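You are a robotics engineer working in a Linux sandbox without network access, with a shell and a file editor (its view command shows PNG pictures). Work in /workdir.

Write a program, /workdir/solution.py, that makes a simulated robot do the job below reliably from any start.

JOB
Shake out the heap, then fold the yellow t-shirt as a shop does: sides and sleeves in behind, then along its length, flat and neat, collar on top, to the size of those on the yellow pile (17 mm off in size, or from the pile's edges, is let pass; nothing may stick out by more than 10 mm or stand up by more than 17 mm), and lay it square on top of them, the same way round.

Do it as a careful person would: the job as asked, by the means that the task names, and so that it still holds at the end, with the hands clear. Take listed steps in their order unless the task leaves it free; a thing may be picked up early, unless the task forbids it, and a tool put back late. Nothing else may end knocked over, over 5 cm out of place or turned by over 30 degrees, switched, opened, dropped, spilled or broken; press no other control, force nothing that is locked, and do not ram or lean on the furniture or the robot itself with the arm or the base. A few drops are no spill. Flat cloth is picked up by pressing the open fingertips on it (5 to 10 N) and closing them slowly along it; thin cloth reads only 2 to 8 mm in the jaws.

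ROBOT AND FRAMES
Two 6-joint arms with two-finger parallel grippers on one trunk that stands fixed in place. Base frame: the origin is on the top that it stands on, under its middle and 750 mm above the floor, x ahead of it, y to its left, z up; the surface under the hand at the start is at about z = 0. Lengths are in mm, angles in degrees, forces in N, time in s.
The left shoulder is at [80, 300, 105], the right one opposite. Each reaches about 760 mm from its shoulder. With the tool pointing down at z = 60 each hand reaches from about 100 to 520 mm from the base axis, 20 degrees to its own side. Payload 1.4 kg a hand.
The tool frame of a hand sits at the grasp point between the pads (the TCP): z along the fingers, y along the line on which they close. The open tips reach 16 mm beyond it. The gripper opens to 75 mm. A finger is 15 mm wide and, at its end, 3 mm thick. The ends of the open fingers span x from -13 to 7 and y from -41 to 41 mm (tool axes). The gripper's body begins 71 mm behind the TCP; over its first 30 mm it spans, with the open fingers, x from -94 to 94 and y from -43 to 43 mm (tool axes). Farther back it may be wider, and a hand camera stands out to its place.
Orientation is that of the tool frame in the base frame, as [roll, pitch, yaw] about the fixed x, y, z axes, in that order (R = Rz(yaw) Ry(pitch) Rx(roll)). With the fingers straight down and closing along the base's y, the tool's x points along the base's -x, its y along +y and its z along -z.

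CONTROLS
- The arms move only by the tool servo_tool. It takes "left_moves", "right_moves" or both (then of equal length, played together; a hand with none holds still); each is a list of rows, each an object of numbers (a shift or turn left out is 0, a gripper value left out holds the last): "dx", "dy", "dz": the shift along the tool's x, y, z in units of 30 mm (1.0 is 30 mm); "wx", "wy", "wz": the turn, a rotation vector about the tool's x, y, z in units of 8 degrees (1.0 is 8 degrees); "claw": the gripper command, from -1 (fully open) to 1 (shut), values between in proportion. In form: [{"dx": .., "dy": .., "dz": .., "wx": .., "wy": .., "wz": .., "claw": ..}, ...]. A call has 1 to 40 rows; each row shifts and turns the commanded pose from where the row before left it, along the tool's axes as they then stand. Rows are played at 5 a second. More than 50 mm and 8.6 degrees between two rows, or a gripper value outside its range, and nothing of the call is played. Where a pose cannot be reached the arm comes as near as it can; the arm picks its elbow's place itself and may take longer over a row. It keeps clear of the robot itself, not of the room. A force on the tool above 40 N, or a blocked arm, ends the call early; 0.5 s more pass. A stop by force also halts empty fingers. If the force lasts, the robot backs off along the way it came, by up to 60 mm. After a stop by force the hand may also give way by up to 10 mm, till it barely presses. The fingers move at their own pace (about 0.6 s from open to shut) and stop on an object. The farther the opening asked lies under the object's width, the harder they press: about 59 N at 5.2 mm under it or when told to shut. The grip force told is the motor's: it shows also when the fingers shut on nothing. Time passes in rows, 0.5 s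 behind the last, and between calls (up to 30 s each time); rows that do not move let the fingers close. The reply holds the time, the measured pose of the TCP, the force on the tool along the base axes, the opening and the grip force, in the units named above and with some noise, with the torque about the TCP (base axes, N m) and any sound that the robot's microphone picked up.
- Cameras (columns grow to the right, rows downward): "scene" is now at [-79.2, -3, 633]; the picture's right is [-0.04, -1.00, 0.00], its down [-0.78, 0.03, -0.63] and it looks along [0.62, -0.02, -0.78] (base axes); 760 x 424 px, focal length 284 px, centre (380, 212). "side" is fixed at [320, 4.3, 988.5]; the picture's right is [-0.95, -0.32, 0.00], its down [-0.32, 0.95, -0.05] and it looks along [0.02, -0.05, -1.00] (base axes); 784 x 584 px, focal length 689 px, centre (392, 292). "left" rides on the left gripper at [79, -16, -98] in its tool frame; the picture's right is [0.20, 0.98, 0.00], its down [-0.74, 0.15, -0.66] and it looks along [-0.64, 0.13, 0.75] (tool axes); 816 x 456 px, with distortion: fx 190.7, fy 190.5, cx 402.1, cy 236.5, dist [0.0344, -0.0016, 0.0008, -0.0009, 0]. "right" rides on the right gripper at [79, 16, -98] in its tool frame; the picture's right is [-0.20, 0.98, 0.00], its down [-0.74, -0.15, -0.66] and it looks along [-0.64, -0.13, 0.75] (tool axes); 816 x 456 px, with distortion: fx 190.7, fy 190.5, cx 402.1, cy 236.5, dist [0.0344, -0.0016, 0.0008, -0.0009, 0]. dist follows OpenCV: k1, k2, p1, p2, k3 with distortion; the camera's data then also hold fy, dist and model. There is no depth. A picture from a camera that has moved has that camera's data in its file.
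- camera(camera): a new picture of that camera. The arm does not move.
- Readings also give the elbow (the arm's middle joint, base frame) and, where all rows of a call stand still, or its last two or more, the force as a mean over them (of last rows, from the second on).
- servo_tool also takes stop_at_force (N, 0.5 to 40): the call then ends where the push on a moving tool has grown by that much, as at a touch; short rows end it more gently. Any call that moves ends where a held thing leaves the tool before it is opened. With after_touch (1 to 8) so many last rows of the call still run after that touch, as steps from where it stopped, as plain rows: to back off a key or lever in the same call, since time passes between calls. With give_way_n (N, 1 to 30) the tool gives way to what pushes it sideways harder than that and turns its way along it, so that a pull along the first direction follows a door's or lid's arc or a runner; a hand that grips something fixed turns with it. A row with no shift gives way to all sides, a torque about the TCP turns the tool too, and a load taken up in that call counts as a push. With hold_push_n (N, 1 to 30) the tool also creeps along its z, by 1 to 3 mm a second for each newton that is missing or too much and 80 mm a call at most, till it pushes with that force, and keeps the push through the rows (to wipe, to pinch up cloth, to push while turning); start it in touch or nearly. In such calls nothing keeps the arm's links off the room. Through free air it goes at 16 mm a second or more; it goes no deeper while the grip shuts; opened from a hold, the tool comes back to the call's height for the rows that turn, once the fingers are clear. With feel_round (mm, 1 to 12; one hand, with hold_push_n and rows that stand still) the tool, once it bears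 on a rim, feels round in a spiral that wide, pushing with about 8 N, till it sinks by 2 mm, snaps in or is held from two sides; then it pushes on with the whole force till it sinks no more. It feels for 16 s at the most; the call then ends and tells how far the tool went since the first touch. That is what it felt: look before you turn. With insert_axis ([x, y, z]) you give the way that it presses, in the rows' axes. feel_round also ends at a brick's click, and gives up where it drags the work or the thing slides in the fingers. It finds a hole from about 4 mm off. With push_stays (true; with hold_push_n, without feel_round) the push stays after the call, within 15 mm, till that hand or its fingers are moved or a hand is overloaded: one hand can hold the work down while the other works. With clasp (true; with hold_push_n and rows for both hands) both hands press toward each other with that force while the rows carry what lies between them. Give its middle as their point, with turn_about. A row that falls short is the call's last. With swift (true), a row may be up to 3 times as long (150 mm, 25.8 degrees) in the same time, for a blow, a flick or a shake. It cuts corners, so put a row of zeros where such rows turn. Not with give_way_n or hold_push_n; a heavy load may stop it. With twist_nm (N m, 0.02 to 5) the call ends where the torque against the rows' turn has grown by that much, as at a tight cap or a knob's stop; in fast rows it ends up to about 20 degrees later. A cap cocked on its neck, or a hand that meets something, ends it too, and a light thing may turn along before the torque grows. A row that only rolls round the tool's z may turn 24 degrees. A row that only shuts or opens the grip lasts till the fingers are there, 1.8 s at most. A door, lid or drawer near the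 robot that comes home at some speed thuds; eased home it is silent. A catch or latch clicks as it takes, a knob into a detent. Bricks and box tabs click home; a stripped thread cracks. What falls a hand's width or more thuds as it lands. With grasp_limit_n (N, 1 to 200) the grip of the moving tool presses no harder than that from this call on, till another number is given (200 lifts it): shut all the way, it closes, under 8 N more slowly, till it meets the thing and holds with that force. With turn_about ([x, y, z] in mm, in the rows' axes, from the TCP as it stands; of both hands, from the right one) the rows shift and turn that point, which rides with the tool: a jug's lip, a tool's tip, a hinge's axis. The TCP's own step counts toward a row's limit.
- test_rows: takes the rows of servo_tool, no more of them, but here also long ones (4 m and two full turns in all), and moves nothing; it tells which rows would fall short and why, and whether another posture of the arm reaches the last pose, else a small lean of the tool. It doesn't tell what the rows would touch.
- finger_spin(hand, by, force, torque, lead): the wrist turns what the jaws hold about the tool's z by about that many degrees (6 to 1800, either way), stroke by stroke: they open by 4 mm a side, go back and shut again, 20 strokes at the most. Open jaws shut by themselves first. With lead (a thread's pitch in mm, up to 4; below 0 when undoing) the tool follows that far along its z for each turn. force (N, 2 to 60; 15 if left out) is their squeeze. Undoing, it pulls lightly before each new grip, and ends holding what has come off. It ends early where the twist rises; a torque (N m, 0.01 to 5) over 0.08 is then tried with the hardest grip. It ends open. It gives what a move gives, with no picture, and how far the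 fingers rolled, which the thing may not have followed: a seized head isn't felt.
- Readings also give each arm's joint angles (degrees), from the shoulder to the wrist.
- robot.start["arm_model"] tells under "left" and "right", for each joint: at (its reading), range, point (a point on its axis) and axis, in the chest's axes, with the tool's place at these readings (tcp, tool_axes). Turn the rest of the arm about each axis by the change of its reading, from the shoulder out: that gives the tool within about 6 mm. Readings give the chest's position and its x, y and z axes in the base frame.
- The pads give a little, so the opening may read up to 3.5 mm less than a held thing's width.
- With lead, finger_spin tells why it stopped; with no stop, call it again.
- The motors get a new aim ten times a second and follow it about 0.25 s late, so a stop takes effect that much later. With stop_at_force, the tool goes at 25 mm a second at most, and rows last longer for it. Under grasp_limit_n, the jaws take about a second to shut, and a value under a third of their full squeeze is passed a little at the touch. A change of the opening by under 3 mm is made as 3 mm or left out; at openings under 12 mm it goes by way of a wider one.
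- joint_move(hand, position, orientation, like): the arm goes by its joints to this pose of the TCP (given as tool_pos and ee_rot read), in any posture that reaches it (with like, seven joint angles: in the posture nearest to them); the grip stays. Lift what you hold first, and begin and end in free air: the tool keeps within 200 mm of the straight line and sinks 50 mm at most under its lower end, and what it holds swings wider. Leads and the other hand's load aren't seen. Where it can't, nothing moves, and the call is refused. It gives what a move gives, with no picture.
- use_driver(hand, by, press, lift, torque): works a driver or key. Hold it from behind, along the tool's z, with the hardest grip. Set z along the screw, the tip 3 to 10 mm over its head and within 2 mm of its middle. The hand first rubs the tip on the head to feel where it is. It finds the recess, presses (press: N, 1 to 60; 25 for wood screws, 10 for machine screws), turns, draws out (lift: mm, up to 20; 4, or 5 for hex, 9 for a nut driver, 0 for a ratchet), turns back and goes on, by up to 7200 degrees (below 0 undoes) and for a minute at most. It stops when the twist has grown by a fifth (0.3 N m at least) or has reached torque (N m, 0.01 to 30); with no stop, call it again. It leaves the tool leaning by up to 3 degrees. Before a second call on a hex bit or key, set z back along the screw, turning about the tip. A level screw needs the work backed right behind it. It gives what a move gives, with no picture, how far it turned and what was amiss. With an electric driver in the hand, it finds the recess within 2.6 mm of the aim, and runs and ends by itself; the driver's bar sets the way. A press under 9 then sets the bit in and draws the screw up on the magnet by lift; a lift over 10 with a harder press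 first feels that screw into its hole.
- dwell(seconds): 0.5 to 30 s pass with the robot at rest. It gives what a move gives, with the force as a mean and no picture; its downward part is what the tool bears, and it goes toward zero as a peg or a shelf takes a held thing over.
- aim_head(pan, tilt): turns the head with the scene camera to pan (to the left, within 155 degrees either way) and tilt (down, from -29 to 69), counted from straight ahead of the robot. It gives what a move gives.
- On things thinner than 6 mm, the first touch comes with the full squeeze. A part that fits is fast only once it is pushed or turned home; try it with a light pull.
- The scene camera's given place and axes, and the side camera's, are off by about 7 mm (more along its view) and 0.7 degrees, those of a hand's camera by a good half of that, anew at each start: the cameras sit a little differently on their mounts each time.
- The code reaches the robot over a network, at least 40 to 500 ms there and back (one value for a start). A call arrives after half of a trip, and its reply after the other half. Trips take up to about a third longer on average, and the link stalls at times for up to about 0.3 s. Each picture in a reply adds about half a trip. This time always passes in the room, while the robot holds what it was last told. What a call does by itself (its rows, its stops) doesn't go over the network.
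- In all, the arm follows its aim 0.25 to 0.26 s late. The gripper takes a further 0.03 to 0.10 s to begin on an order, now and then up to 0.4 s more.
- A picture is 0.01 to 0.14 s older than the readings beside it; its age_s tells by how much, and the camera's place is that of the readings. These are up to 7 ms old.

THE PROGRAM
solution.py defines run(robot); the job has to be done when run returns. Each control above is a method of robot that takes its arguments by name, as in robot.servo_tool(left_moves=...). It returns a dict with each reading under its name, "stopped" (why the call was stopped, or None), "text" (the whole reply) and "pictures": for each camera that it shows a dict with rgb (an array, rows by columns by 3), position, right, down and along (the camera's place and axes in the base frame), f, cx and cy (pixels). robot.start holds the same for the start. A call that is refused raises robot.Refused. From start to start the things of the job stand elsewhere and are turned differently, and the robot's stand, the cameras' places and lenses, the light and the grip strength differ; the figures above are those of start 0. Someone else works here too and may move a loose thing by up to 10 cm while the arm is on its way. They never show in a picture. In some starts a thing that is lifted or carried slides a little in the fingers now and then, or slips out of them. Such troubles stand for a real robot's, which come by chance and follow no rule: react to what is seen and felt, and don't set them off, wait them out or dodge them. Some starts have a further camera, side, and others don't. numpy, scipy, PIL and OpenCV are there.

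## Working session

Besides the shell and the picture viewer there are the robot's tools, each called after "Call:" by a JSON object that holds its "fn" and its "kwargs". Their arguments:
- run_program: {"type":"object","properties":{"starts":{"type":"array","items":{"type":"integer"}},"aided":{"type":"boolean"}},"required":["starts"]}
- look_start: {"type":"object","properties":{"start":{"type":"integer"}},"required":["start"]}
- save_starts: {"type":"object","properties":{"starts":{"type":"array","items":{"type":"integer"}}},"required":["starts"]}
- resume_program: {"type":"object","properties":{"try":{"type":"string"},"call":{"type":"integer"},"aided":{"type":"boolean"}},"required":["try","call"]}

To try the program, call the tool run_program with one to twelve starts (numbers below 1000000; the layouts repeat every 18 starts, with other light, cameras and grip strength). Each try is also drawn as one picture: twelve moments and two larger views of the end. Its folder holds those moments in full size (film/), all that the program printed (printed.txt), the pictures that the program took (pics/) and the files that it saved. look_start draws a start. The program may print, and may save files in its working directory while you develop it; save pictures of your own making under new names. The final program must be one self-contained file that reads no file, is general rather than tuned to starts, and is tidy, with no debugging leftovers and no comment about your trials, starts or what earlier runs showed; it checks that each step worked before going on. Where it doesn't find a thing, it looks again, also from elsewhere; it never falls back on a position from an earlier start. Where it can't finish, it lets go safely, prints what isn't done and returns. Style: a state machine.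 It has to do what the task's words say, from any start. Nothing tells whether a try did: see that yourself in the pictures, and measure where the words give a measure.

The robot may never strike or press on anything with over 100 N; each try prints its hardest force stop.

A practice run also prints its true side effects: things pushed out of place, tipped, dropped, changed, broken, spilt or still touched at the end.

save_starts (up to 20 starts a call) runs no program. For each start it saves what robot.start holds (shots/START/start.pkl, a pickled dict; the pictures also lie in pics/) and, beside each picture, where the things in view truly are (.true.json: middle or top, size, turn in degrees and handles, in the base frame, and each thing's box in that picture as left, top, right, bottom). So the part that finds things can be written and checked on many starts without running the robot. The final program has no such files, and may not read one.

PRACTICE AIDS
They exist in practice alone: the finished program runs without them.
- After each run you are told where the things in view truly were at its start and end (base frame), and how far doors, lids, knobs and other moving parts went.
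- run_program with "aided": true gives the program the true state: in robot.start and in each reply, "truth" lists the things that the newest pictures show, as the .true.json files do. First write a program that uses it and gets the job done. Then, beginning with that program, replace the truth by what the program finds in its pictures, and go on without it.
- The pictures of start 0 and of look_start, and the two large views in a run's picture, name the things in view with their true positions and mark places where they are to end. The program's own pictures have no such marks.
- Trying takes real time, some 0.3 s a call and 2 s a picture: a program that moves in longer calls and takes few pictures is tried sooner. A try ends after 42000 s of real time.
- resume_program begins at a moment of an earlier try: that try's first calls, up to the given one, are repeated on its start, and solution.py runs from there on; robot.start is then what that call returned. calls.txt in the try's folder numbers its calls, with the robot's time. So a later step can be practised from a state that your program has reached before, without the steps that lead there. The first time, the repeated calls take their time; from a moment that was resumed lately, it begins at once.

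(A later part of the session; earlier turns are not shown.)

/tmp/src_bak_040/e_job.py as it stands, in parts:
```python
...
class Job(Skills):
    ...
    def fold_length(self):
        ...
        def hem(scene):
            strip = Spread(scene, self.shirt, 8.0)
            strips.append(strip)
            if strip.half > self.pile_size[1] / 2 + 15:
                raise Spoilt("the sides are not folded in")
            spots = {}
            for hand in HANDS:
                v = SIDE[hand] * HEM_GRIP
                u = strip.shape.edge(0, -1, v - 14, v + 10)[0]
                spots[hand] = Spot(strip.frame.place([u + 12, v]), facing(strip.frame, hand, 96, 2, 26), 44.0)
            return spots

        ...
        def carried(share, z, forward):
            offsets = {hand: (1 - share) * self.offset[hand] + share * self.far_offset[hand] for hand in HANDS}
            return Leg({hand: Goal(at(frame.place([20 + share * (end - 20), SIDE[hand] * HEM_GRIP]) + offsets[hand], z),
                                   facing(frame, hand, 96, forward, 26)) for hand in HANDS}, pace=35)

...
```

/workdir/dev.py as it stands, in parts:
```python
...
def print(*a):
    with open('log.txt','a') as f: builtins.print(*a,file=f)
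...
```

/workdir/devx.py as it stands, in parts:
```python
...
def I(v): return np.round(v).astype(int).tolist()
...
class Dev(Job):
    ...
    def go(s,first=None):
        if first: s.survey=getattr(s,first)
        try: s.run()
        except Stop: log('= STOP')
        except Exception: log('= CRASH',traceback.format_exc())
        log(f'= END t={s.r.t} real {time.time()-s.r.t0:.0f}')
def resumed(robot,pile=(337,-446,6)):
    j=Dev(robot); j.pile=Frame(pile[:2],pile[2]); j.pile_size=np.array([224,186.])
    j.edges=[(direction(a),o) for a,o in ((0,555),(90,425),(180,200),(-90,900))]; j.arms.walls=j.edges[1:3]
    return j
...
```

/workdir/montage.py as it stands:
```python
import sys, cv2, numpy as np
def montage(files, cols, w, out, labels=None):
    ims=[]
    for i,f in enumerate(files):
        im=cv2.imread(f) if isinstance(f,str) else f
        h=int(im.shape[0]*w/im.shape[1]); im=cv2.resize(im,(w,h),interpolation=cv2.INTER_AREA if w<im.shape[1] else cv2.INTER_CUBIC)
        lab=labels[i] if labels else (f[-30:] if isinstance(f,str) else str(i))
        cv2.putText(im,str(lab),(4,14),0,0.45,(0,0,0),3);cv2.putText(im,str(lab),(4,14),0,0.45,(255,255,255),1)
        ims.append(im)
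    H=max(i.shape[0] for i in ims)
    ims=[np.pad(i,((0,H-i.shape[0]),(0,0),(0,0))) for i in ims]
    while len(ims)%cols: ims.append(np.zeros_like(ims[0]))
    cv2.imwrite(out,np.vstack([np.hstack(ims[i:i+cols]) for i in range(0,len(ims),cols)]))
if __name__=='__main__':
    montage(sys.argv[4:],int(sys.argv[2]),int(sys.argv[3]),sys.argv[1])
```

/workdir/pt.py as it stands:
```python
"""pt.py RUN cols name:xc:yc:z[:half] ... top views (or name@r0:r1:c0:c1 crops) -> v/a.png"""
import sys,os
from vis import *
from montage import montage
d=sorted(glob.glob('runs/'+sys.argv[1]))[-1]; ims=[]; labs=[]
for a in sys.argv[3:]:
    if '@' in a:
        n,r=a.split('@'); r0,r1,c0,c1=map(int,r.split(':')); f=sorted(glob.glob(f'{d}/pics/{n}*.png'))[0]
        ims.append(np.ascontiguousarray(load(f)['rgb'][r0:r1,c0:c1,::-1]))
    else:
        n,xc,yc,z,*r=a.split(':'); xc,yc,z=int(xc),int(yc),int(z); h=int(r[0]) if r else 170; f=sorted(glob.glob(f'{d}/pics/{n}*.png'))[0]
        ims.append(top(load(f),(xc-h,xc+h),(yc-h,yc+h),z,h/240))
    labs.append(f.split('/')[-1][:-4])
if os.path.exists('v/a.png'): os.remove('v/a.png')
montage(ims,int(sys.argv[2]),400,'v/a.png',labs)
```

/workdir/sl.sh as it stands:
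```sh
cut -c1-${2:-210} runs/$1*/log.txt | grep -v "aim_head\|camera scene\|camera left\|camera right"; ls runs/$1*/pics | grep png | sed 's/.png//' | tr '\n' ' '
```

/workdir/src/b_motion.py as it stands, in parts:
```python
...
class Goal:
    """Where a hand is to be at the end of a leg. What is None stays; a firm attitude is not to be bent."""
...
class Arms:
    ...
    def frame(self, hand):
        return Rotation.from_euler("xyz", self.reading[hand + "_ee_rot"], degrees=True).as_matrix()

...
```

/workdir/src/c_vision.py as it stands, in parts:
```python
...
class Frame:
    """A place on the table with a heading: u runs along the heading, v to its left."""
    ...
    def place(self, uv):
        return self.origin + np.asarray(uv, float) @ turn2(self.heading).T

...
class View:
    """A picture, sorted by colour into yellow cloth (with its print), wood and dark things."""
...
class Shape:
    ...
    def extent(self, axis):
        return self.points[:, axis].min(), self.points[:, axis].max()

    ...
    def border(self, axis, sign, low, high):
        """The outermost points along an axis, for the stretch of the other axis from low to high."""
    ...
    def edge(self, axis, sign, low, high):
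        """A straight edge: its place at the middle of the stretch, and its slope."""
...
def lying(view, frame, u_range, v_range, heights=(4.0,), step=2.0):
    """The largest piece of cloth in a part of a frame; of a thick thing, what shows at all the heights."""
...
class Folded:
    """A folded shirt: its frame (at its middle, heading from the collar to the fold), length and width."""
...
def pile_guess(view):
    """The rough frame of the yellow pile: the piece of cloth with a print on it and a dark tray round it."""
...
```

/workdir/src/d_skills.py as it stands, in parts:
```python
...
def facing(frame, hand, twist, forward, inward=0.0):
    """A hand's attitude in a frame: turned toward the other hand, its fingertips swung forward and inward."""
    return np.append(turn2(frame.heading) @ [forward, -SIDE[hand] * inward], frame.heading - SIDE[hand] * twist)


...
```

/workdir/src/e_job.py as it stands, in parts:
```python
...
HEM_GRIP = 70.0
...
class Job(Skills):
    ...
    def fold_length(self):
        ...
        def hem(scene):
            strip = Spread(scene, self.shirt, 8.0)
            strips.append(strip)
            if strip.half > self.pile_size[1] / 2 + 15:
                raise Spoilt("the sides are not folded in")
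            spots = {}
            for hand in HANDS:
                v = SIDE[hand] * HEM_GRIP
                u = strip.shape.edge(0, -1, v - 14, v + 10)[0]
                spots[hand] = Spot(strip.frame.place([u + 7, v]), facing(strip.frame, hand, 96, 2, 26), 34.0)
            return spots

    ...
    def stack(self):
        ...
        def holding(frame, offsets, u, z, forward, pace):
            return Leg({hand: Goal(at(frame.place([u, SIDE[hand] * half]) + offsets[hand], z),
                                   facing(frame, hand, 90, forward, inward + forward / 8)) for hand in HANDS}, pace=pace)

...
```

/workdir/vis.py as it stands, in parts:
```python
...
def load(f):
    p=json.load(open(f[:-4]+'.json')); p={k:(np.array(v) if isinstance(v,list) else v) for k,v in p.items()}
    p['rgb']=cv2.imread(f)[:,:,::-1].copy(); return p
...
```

View /workdir/v/a.png

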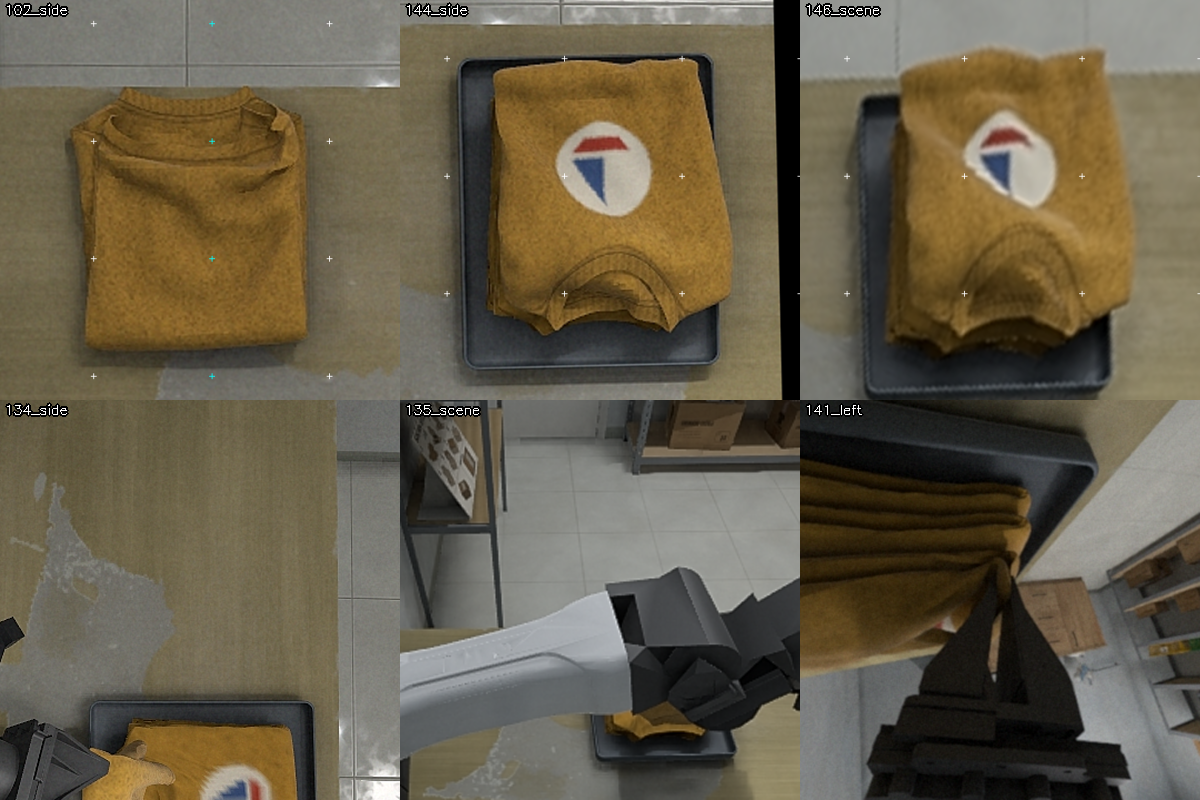

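```bash
cd /workdir && python pt.py '040*' 3 140@60:300:260:500 140:380:-230:70 119:380:-230:44 136@0:456:180:636 137@0:456:180:636 142@0:456:180:636; head -12 runs/040*/log.txt | cut -c1-200; tail -5 runs/041*/calls.txt | cut -c1-150;  sed -n 80,86p runs/041*/calls.txt | cut -c1-150
```

```text
= fold_length t=0 #0
 #1 [1s t=] camera side  [[127,-33,19],[142,34,28],[458,1,15],[457,44,27]] n[554,23,2] open 0.53 top 31.0
 #2 [1s t=128.2] aim_head  
 #3 [2s t=] camera scene  [[127,-33,19],[142,34,28],[458,1,15],[457,44,27]] n[554,23,2] open 0.53 top 31.0
 #4 [4s t=132.9]    | l16 [128,60,50] e[4,-1,2] a[2,-21,-94] F[0,-1,0] g43.5/0 | r16 [130,-75,50] e[-4,-1,2] a[2,31,98] F[-1,0,0] g43.2/0
 #5 [5s t=] camera left 
    match left [142, 64] offset [-20, 4]
 #6 [6s t=] camera right 
    match right [143, -76] offset [-7, 8]
 #7 [11s t=134.7]    | l4 [125,67,23] e[2,-1,13] a[2,-21,-94] F[0,2,14] g43.5/0 | r4 [133,-68,23] e[-4,0,12] a[2,31,98] F[-1,-3,12] g43.2/0
 #8 [58s t=141.3]    | l3 [128,61,24] e[8,-9,11] a[2,-21,-94] F[0,1,8] g4.2/12 | r3 [139,-60,23] e[-1,8,9] a[2,31,99] F[1,1,2] g4.5/16
 #9 [93s t=145.7]    | l18 [486,83,49] e[0,-2,1] a[11,-26,-94] F[-3,0,-1] g4.2/11 | r18 [479,-56,54] e[-7,3,6] a[13,29,98] F[-2,0,0] g4.5/15
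123 201.2 s camera
124 208.4 s servo_tool
125 208.5 s camera
126 209.9 s aim_head
127 210.0 s camera
80 142.2 s camera
81 142.4 s camera
82 143.2 s servo_tool
83 147.7 s servo_tool
84 147.8 s camera
85 147.9 s camera
86 149.4 s servo_tool
```

View /workdir/v/a.png

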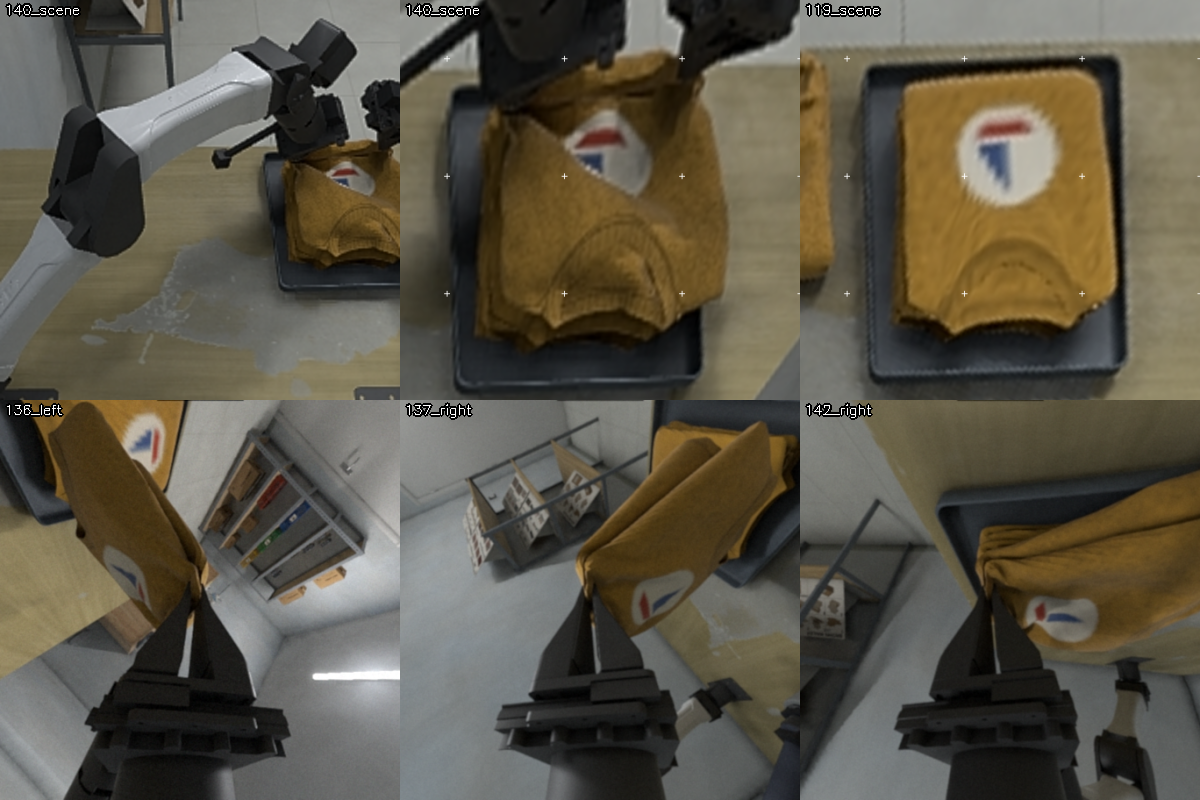

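```bash
cd /workdir && mkdir -p /tmp/src_bak_041 && cp src/*.py /tmp/src_bak_041/ && cp /tmp/src_bak_040/e_job.py src/e_job.py && python - <<'E'
p='src/e_job.py'; s=open(p).read()
s=s.replace("strip.frame.place([u + 12, v]), facing(strip.frame, hand, 96, 2, 26), 44.0)","strip.frame.place([u + 7, v]), facing(strip.frame, hand, 96, 2, 26), 34.0)")
s=s.replace("SIDE[hand] * HEM_GRIP]) + offsets[hand], z)","SIDE[hand] * (HEM_GRIP - 3)]) + offsets[hand], z)")
s=s.replace("""            return Leg({hand: Goal(at(frame.place([u, SIDE[hand] * half]) + offsets[hand], z),
                                   facing(frame, hand, 90, forward, inward)) for hand in HANDS}, pace=pace)""","""            return Leg({hand: Goal(at(frame.place([u, SIDE[hand] * (half + 7)]) + offsets[hand], z),
                                   facing(frame, hand, 90, forward, inward)) for hand in HANDS}, pace=pace)""")
open(p,'w').write(s)
E
sed -n 278,325p src/e_job.py
cat > solution.py <<'E'
exec(open('/workdir/devx.py').read())
@guarded
def run(robot):
    j=resumed(robot); j.max_troubles=1; j.stop_at='return_tray'
    j.offset={'left':np.array([-9.,8]),'right':np.array([-6.,5])}; j.far_offset={'left':np.array([-6.,6]),'right':np.array([-12.,2])}
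    j.shirt=Frame((370,15),182); j.go('check_folded')
E
```

```text
            return self.stack
        self.slide_tray(target)
        return self.fetch_tray

    def stack(self):
        """Lifts the shirt by its fold, sets its collar on the pile's, and lays it over, face up."""
        arms = self.arms
        scene, pile = self.find_pile()
        half, inward = self.pile_size[1] / 2 - 14, 22.0

        def fold_spots(frame, z, forward):
            spots = {}
            for hand in HANDS:
                xy, att = frame.place([0, SIDE[hand] * half]), facing(frame, hand, 90, forward, inward)
                spots[hand] = Spot(xy, arms.leaned_clear(hand, at(xy + self.offset[hand], z), att, radial(hand, xy)), 42.0)
            return spots

        def holding(frame, offsets, u, z, forward, pace):
            return Leg({hand: Goal(at(frame.place([u, SIDE[hand] * (half + 7)]) + offsets[hand], z),
                                   facing(frame, hand, 90, forward, inward)) for hand in HANDS}, pace=pace)

        hover = PILE_TOP + 55
        self.sight(fold_spots(pile.frame.moved(pile.length / 2 - 15, 0), hover, 0), scene, hover, (14.0, PILE_TOP - 6))
        offsets = dict(self.offset)
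        arms.move([Leg(self.shifted(HANDS, 70 * UP)), self.rest()])
        lengths = []

        def fold_ends(scene):
            bundle = Folded(scene, self.shirt, (4.0, 16.0))
            self.shirt = bundle.frame
            lengths.append(bundle.length)
            return fold_spots(bundle.frame.moved(bundle.length / 2 - 8, 0, 180), TIP, 4)

        self.take(fold_ends, hover=62.0, heights=(8.0, 20.0))
        frame, end = self.shirt.moved(0, 0, 180), self.pile_size[0] / 2 - 28
        log('    bundle', lengths, end)
        arms.move([holding(frame, self.offset, -90, 50, 0, 25), holding(frame, self.offset, -20, 170, 15, 35),
                   holding(frame, self.offset, -60, 292, 46, 35), holding(pile.frame, offsets, -128, 286, 48, 30)])
        self.check_grip(HANDS)
        self.peek(True)
        arms.move([holding(pile.frame, offsets, *step) for step in
                   ((-134, 266, 44, 25), (-126, 230, 32, 25), (-22, 172, 20, 30), (end - 38, 117, 12, 30), (end, 82, 10, 15))])
        self.check_grip(HANDS)
        self.peek(True)
        arms.move(self.smooth_off(pile.frame.heading) + [self.rest(high=True)])
        return self.check_stack

    def check_stack(self):
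```

Call:
{"fn": "resume_program", "kwargs": {"try": "041_start26", "call": 83, "aided": true}}

```text
start 26: the program ran to its end; ended at 203 s after 43 calls; force stops 0; side effects: rs tray was pushed out of place; picture: runs/042_start26/film.png
truly, at the start (base frame, mm): yellow t-shirt middle [366.0, -66.0, 33.0], its own corners (two of the hem, then the upper outer ends) [[378.0, -44.0, 1.0], [378.0, -96.0, 2.0], [414.0, -143.0, 1.0], [309.0, -27.0, 1.0]], the middle of its top edge [373.0, -91.0, 69.0], 18% lying open; folded yellow t-shirt middle [338.0, -446.0, 35.0], turned 96.0 degrees; folded yellow t-shirt middle [334.0, -445.0, 14.0], turned 95.0 degrees; stock tray middle [337.0, -443.0, 11.0], turned 96.0 degrees
truly, at the end (base frame, mm): yellow t-shirt middle [403.0, -233.0, 59.0], its own corners (two of the hem, then the upper outer ends) [[324.0, -285.0, 47.0], [333.0, -177.0, 57.0], [352.0, -245.0, 63.0], [350.0, -201.0, 61.0]], the middle of its top edge [274.0, -239.0, 47.0], 30% lying open; folded yellow t-shirt middle [386.0, -227.0, 35.0], turned 91.0 degrees; folded yellow t-shirt middle [385.0, -222.0, 14.0], turned 89.0 degrees; stock tray middle [386.0, -222.0, 11.0], turned 90.0 degrees
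```

```bash
cd /workdir && sh sl.sh 042 190 | tail -18
```

```text
 #22 [24s t=176.4]    | l14 [334,321,231] e[4,1,1] a[30,2,4] F[0,0,-1] g41.3/0 | r14 [331,-321,228] e[1,-1,-2] a[30,-2,-4] F[2,1,3] g41.6/0
 #25 [28s t=181.5]    | l14 [276,98,66] e[3,1,4] a[3,-22,-92] F[1,-1,2] g41.3/0 | r14 [275,-58,62] e[0,-2,0] a[5,22,88] F[-1,-1,0] g41.6/0
    match left [282, 92] offset [-12, 10]
    match right [278, -66] offset [-6, 2]
 #28 [42s t=183.9]    | l7 [277,97,22] e[7,-5,14] a[3,-22,-92] F[-2,1,8] g41.3/0 | r7 [273,-63,20] e[1,1,13] a[5,22,88] F[-1,0,9] g41.6/0
 #29 [70s t=186.8]    | l4 [279,96,22] e[15,-11,14] a[3,-22,-92] F[-1,1,6] g5.1/56 | r4 [282,-57,21] e[12,8,15] a[5,22,88] F[0,-1,6] g6.4/39
    bundle [np.float64(214.3081395348837)] 84.0
 #30 [121s t=191.4]    | l19 [250,-153,283] e[0,-2,-3] a[52,-27,-88] F[0,4,-3] g4.8/56 | r19 [260,-319,282] e[-2,0,-4] a[47,24,92] F[1,2,1] g6.1/38
 #31 [123s t=] camera side  [[300,-290,108],[298,-190,110],[274,-252,153],[281,-207,146]] n[274,-248,61] open 0.1 top 297.0
 #35 [171s t=195.5]    | l14 [462,-147,87] e[1,-4,5] a[21,-33,-88] F[7,-8,3] g4.8/56 | r14 [472,-310,83] e[-1,1,1] a[9,22,92] F[-5,0,-2] g5.8/37
 #36 [173s t=] camera side  [[324,-285,48],[334,-177,59],[353,-245,63],[350,-201,61]] n[274,-238,47] open 0.27 top 96.0
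 #40 [204s t=200.9]    | l19 [271,319,400] e[1,-1,0] a[57,5,5] F[0,-2,-1] g21.8/0 | r19 [272,-321,398] e[2,-1,-2] a[57,-5,-5] F[-1,-1,-4] g22.1/0
= check_stack t=200.9 #40
 #41 [204s t=] camera side  [[324,-285,47],[333,-177,57],[352,-245,63],[350,-201,61]] n[274,-239,47] open 0.3 top 82.0
= return_tray t=202.4 #43
= STOP
= END t=202.4 real 206
108_side 110_scene 113_scene 115_right 123_scene 126_scene 128_left 129_right 133_scene 135_left 136_right 141_side 142_scene 143_left 144_right 146_side 147_scene 148_left 149_right 151_side 153_scene 
```

```bash
cd /workdir && python pt.py '042*' 3 151:385:-225:70 153:385:-225:70 126:385:-225:44 147:385:-225:70 148@0:456:180:636 149@0:456:180:636
```

```text
(no output)
```

View /workdir/v/a.png

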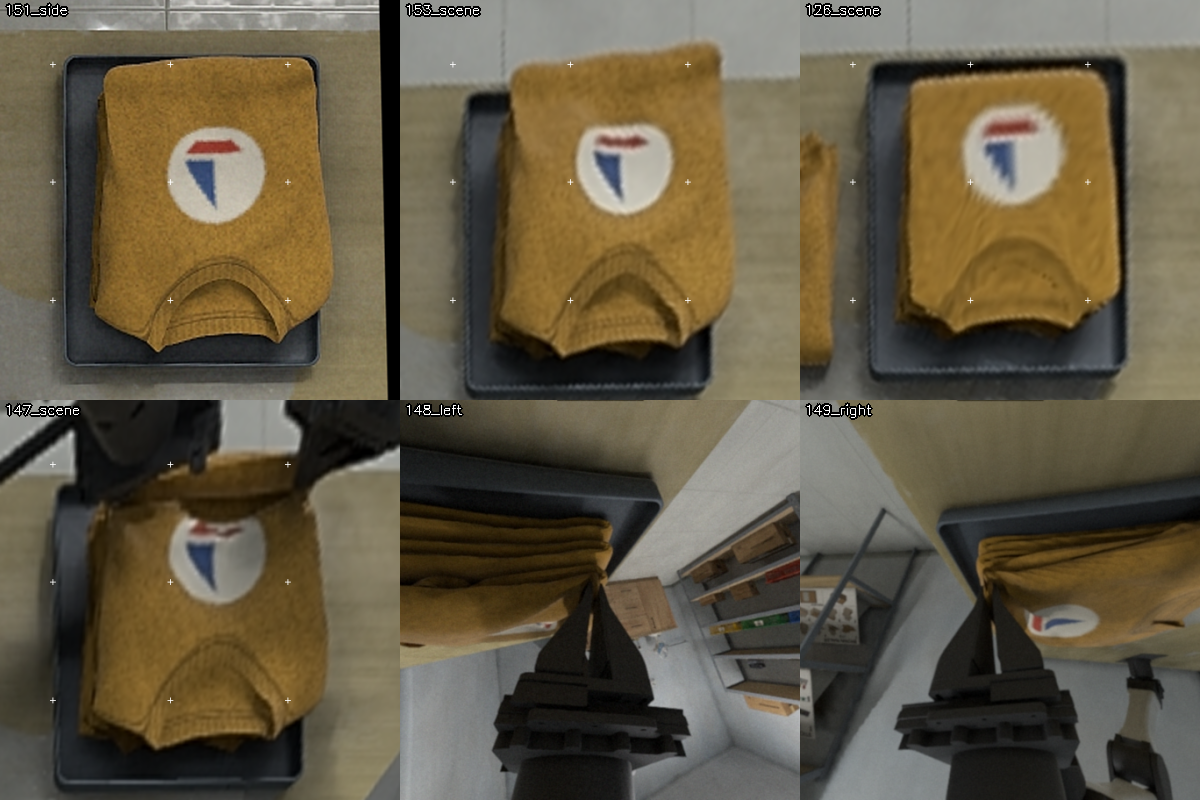

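```bash
cd /workdir && sh sl.sh 042 190 | sed -n 8,20p; cat vis.py | head -40; cat > /tmp/t1.py <<'E'
import sys; sys.path.insert(0,'/workdir')
from vis import *
exec(open('/workdir/devx.py').read())
for f in ['runs/042_start26/pics/126_scene.png','runs/040_start26/pics/119_scene.png','runs/041_start26/pics/123_scene.png']:
    v=View(load(f)); g=pile_guess(v)
    for hs in [(40,22),(46,22),(46,30),(44,),(46,)]:
        p=Folded(v,g,hs); print(hs,I(p.frame.origin),round(p.frame.heading,1),round(p.length),round(p.width), 'print', I(p.frame.place(p.shape.marks.mean(0))))
E
python /tmp/t1.py
```

```text
 #11 [13s t=161.4]    | r14 [381,-338,21] e[10,-13,-5] a[0,16,0] F[-1,0,0] g4.8/28
 #12 [14s t=163.0]    | r5 [370,-344,147] e[-1,1,-3] a[8,16,0] F[-3,1,-3] g15.7/0
= fetch_tray t=163.0 #12
 #13 [16s t=165.0]    | l7 [271,319,398] e[1,-1,-2] a[57,5,5] F[0,0,0] g74.9/0 | r7 [271,-322,398] e[1,-2,-2] a[57,-5,-5] F[0,-3,-4] g15.7/0
= stack t=166.4 #15
 #16 [17s t=167.4]    | l1 [271,319,398] e[1,-1,-2] a[57,5,5] F[-1,0,-1] g74.9/0 | r1 [270,-322,398] e[0,-2,-2] a[57,-5,-5] F[0,-2,-1] g15.7/0
 #19 [21s t=172.6]    | l14 [477,-148,104] e[3,0,2] a[18,-40,-88] F[1,-1,0] g41.3/0 | r14 [481,-310,101] e[-1,-2,0] a[2,22,92] F[-2,1,-1] g41.6/0
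    match left [483, -155] offset [-9, 5]
    match right [488, -313] offset [-3, 10]
 #22 [24s t=176.4]    | l14 [334,321,231] e[4,1,1] a[30,2,4] F[0,0,-1] g41.3/0 | r14 [331,-321,228] e[1,-1,-2] a[30,-2,-4] F[2,1,3] g41.6/0
 #25 [28s t=181.5]    | l14 [276,98,66] e[3,1,4] a[3,-22,-92] F[1,-1,2] g41.3/0 | r14 [275,-58,62] e[0,-2,0] a[5,22,88] F[-1,-1,0] g41.6/0
    match left [282, 92] offset [-12, 10]
    match right [278, -66] offset [-6, 2]
import numpy as np, cv2, json, glob
def load(f):
    p=json.load(open(f[:-4]+'.json')); p={k:(np.array(v) if isinstance(v,list) else v) for k,v in p.items()}
    p['rgb']=cv2.imread(f)[:,:,::-1].copy(); return p
def project(p,P):
    d=np.asarray(P,float)-p['position']; z=d@p['along']; z=np.where(z>1,z,np.nan)
    x=d@p['right']/z; y=d@p['down']/z
    if 'dist' in p:
        k1,k2,p1,p2,k3=p['dist']; r2=x*x+y*y; s=1+k1*r2+k2*r2*r2
        s=np.where(r2<9,s,np.nan)
        x,y=x*s+2*p1*x*y+p2*(r2+2*x*x), y*s+p1*(r2+2*y*y)+2*p2*x*y
    return np.stack([p['cx']+p['f']*x,p['cy']+p.get('fy',p['f'])*y],-1)
def top(p,x=(0,600),y=(-400,400),z=0,s=1.0,grid=True,marks=()):
    X,Y=np.meshgrid(np.arange(x[1],x[0],-s),np.arange(y[1],y[0],-s),indexing='ij')
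    uv=np.nan_to_num(project(p,np.stack([X,Y,np.full_like(X,z,dtype=float)],-1)),nan=-100).astype(np.float32)
    im=cv2.remap(p['rgb'][:,:,::-1],uv[...,0],uv[...,1],cv2.INTER_CUBIC)
    if grid:
        for gx in range(int(np.ceil(x[0]/100))*100,x[1]+1,100):
            for gy in range(int(np.ceil(y[0]/100))*100,y[1]+1,100):
                cv2.drawMarker(im,(int((y[1]-gy)/s),int((x[1]-gx)/s)),(255,255,255) if gy else (255,255,0),0,7)
    for m in marks: cv2.circle(im,(int((y[1]-m[1])/s),int((x[1]-m[0])/s)),3,(255,0,255),-1)
    return im
(40, 22) [389, -237] 1.9 223 181 print [426, -237]
(46, 22) [386, -236] 2.0 217 178 print [420, -235]
(46, 30) [384, -235] 1.9 222 180 print [420, -235]
(44,) [381, -235] 1.8 232 183 print [422, -236]
(46,) [379, -234] 1.8 232 182 print [420, -236]
(40, 22) [384, -239] 4.4 223 181 print [420, -238]
(46, 22) [381, -237] 4.2 217 178 print [415, -236]
(46, 30) [379, -236] 3.8 221 179 print [415, -236]
(44,) [375, -236] 3.9 231 183 print [416, -236]
(46,) [375, -235] 4.0 230 182 print [415, -236]
(40, 22) [376, -234] 3.2 221 180 print [411, -234]
(46, 22) [373, -232] 3.3 215 177 print [406, -232]
(46, 30) [370, -232] 3.2 220 178 print [406, -232]
(44,) [367, -232] 3.2 229 182 print [407, -233]
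(46,) [365, -231] 3.2 229 181 print [406, -232]
```

```bash
cd /workdir && python pt.py '041*' 3 101@60:260:280:480 102@0:456:180:636 103@0:456:180:636; cat > /tmp/t2.py <<'E'
import sys; sys.path.insert(0,'/workdir')
from vis import *
exec(open('/workdir/devx.py').read())
for f,fr in [('runs/041_start26/pics/107_scene.png',Frame((370,15),182)),('runs/040_start26/pics/103_scene.png',Frame((440,15),182))]:
    v=View(load(f))
    for hs in [(4,16),(4,),(13,)]:
        p=Folded(v,fr,hs); print(hs,I(p.frame.origin),round(p.frame.heading,1),round(p.length),round(p.width))
E
python /tmp/t2.py
```

```text
(4, 16) [379, 12] 179.4 214 184
(4,) [384, 12] 178.9 225 187
(13,) [378, 12] 178.8 222 184
(4, 16) [443, 11] 182.7 207 185
(4,) [450, 11] 183.3 221 188
(13,) [442, 11] 183.3 216 185
```

View /workdir/v/a.png

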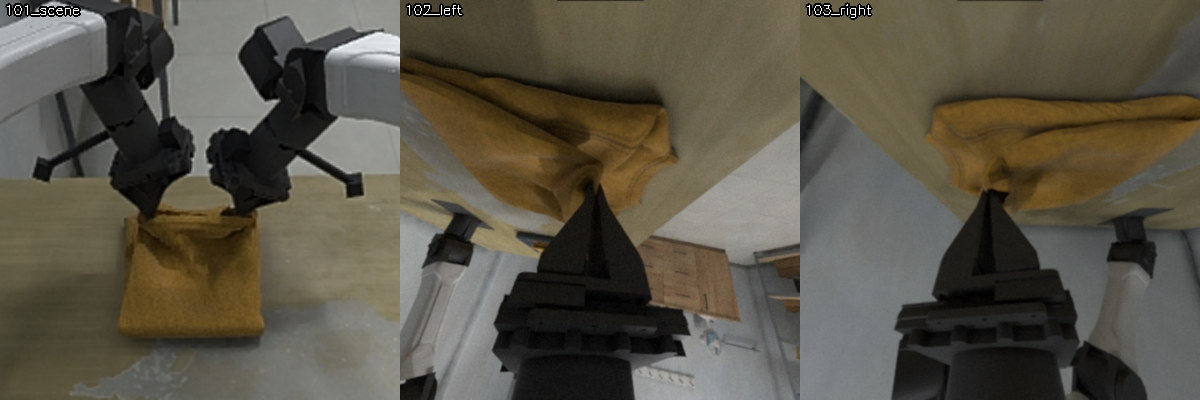

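```bash
cd /workdir && cat > /tmp/t2.py <<'E'
import sys; sys.path.insert(0,'/workdir')
from vis import *
exec(open('/workdir/devx.py').read())
fr=Frame((135,0),2.5)
for f in ['runs/041_start26/pics/101_scene.png','runs/041_start26/pics/107_scene.png']:
    v=View(load(f))
    a=lying(v,fr,(40,470),(-150,150),(4,)); b=lying(v,fr,(40,470),(-150,150),(13,))
    print(a.extent(0), a.border(0,1,-45,45)[:,0].max(), np.percentile(a.border(0,1,-30,30)[:,0],[10,50,90]), b.edge(0,-1,-60,60))
    print(I(a.border(0,1,-100,100)[::3]))
E
python /tmp/t2.py; cat dryx.py; cat fake.py
```

```text
(np.float64(134.0), np.float64(368.0)) 367.0 [351. 351. 357.] (130.03225806451613, 0.03225806451612903)
[[323, -98], [351, -92], [345, -86], [341, -80], [341, -74], [349, -68], [349, -62], [353, -56], [353, -50], [353, -44], [353, -38], [351, -32], [351, -26], [351, -20], [351, -14], [351, -8], [351, -2], [351, 4], [351, 10], [353, 16], [357, 22], [357, 28], [361, 34], [365, 40], [369, 46], [363, 52], [347, 58], [343, 64], [351, 70], [347, 76], [343, 82], [339, 88], [335, 94], [169, 100]]
(np.float64(136.0), np.float64(364.0)) 365.0 [351. 351. 357.] (133.0, 0.0)
[[323, -100], [335, -94], [339, -88], [345, -82], [345, -76], [345, -70], [345, -64], [349, -58], [357, -52], [357, -46], [353, -40], [351, -34], [351, -28], [351, -22], [351, -16], [351, -10], [351, -4], [351, 2], [351, 8], [353, 14], [353, 20], [357, 26], [361, 32], [361, 38], [365, 44], [365, 50], [357, 56], [355, 62], [353, 68], [351, 74], [345, 80], [341, 86], [339, 92], [191, 98]]
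"""dry run of the experiment in solution.py on one canned scene picture: dryx.py PICTURE [variant]"""
import sys,os,glob; sys.path.insert(0,'/workdir')
from fake import Fake
from vis import load
pics=[sorted(glob.glob('/workdir/runs/'+p))[-1] for p in sys.argv[1].split(',')]
class F2(Fake):
    k=0
    def camera(s,camera):
        p=pics[min(s.k,len(pics)-1)]; s.k+=camera=='scene'
        return dict(s.rd(),pictures={camera:load(p)})
d='/tmp/f_start'+(sys.argv[2] if len(sys.argv)>2 else '0'); os.makedirs(d,exist_ok=True); os.chdir(d); open('log.txt','w')
ns={}; exec(open('/workdir/solution.py').read(),ns); g=ns
A=g['Arms']; plan=A.plan; I=g['I']
def plan2(s,legs,start=None):
    out=plan(s,legs,start)
    if out[2]>0.5:
        g['log']('   STRAIN',round(out[2],2))
        for h,t in out[0].items():
            fr=g['tool_frame'](t[:,3:5],t[:,5]); sl,B=g['solve_arm'](h,t[:,:3],fr); st=s.strain(h,t[:,:3],fr); k=st.argmax()
            if st[k]>0.4: g['log']('     ',h,k,len(t),I(t[k,:6]),'slack',round(sl[k]),'body',round(g['body_gap'](h,B)[k]))
    return out
A.plan=plan2; g['Dev'].match=lambda *a:None; g['Dev'].look_at_hanging=lambda *a:None; g['Dev'].tauten=lambda s,limit:limit-20
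r=F2((396,297,113),(398,-297,119),40); r.start['pictures']={'side':0}
g['run'](r); print(''.join(l[:230]+('' if len(l)<230 else '\n') for l in open('log.txt') if '-v' in sys.argv or not l.startswith(' #')))
"""dry run of solution.py: kinematics only"""
import sys,numpy as np
from scipy.spatial.transform import Rotation as R_
class Fake:
    class Refused(Exception): pass
    def __init__(s,l=(232,203,85),r=(230,-202,85),gap=4,truth=None):
        s.p={'left':np.array(l,float),'right':np.array(r,float)}; s.R={h:R_.from_euler('xyz',[180,0,180],degrees=True).as_matrix() for h in s.p}; s.g={h:gap for h in s.p}; s.t=0; s.truth=truth; s.start=s.rd()
    def rd(s):
        d=dict(t=round(s.t,1),stopped=None,text='',pictures={},truth=s.truth)
        for h in s.p: d.update({h+'_tool_pos':s.p[h].tolist(),h+'_ee_rot':R_.from_matrix(s.R[h]).as_euler('xyz',degrees=True).tolist(),h+'_finger_gap':round(s.g[h],1),h+'_grip_force':0,h+'_wrist_force':[0,0,0]})
        return d
    def servo_tool(s,**k):
        for h in s.p:
            for row in k.get(h+'_moves',[]):
                d=np.array([row[x] for x in('dx','dy','dz')])*30; w=np.array([row[x] for x in('wx','wy','wz')])*8
                m=3 if k.get('swift') else 1
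                assert np.linalg.norm(d)<=50*m and np.linalg.norm(w)<=8.6*m,(d,w)
                s.p[h]=s.p[h]+s.R[h]@d; s.R[h]=s.R[h]@R_.from_rotvec(w,degrees=True).as_matrix(); s.g[h]=max(4,(1-row['claw'])*37.5)
        s.t+=0.5+0.2*max(len(k.get(h+'_moves',[])) for h in s.p); return s.rd()
    def __getattr__(s,n): return lambda **k: s.rd()
if __name__=='__main__':
    import os; os.makedirs('/tmp/f_start0',exist_ok=True); os.chdir('/tmp/f_start0'); open('log.txt','w')
    ns={}; exec(open('/workdir/solution.py').read(),ns)
    try: ns['run'](Fake(*eval(sys.argv[1]) if len(sys.argv)>1 else ()))
    finally: print(open('log.txt').read())
```

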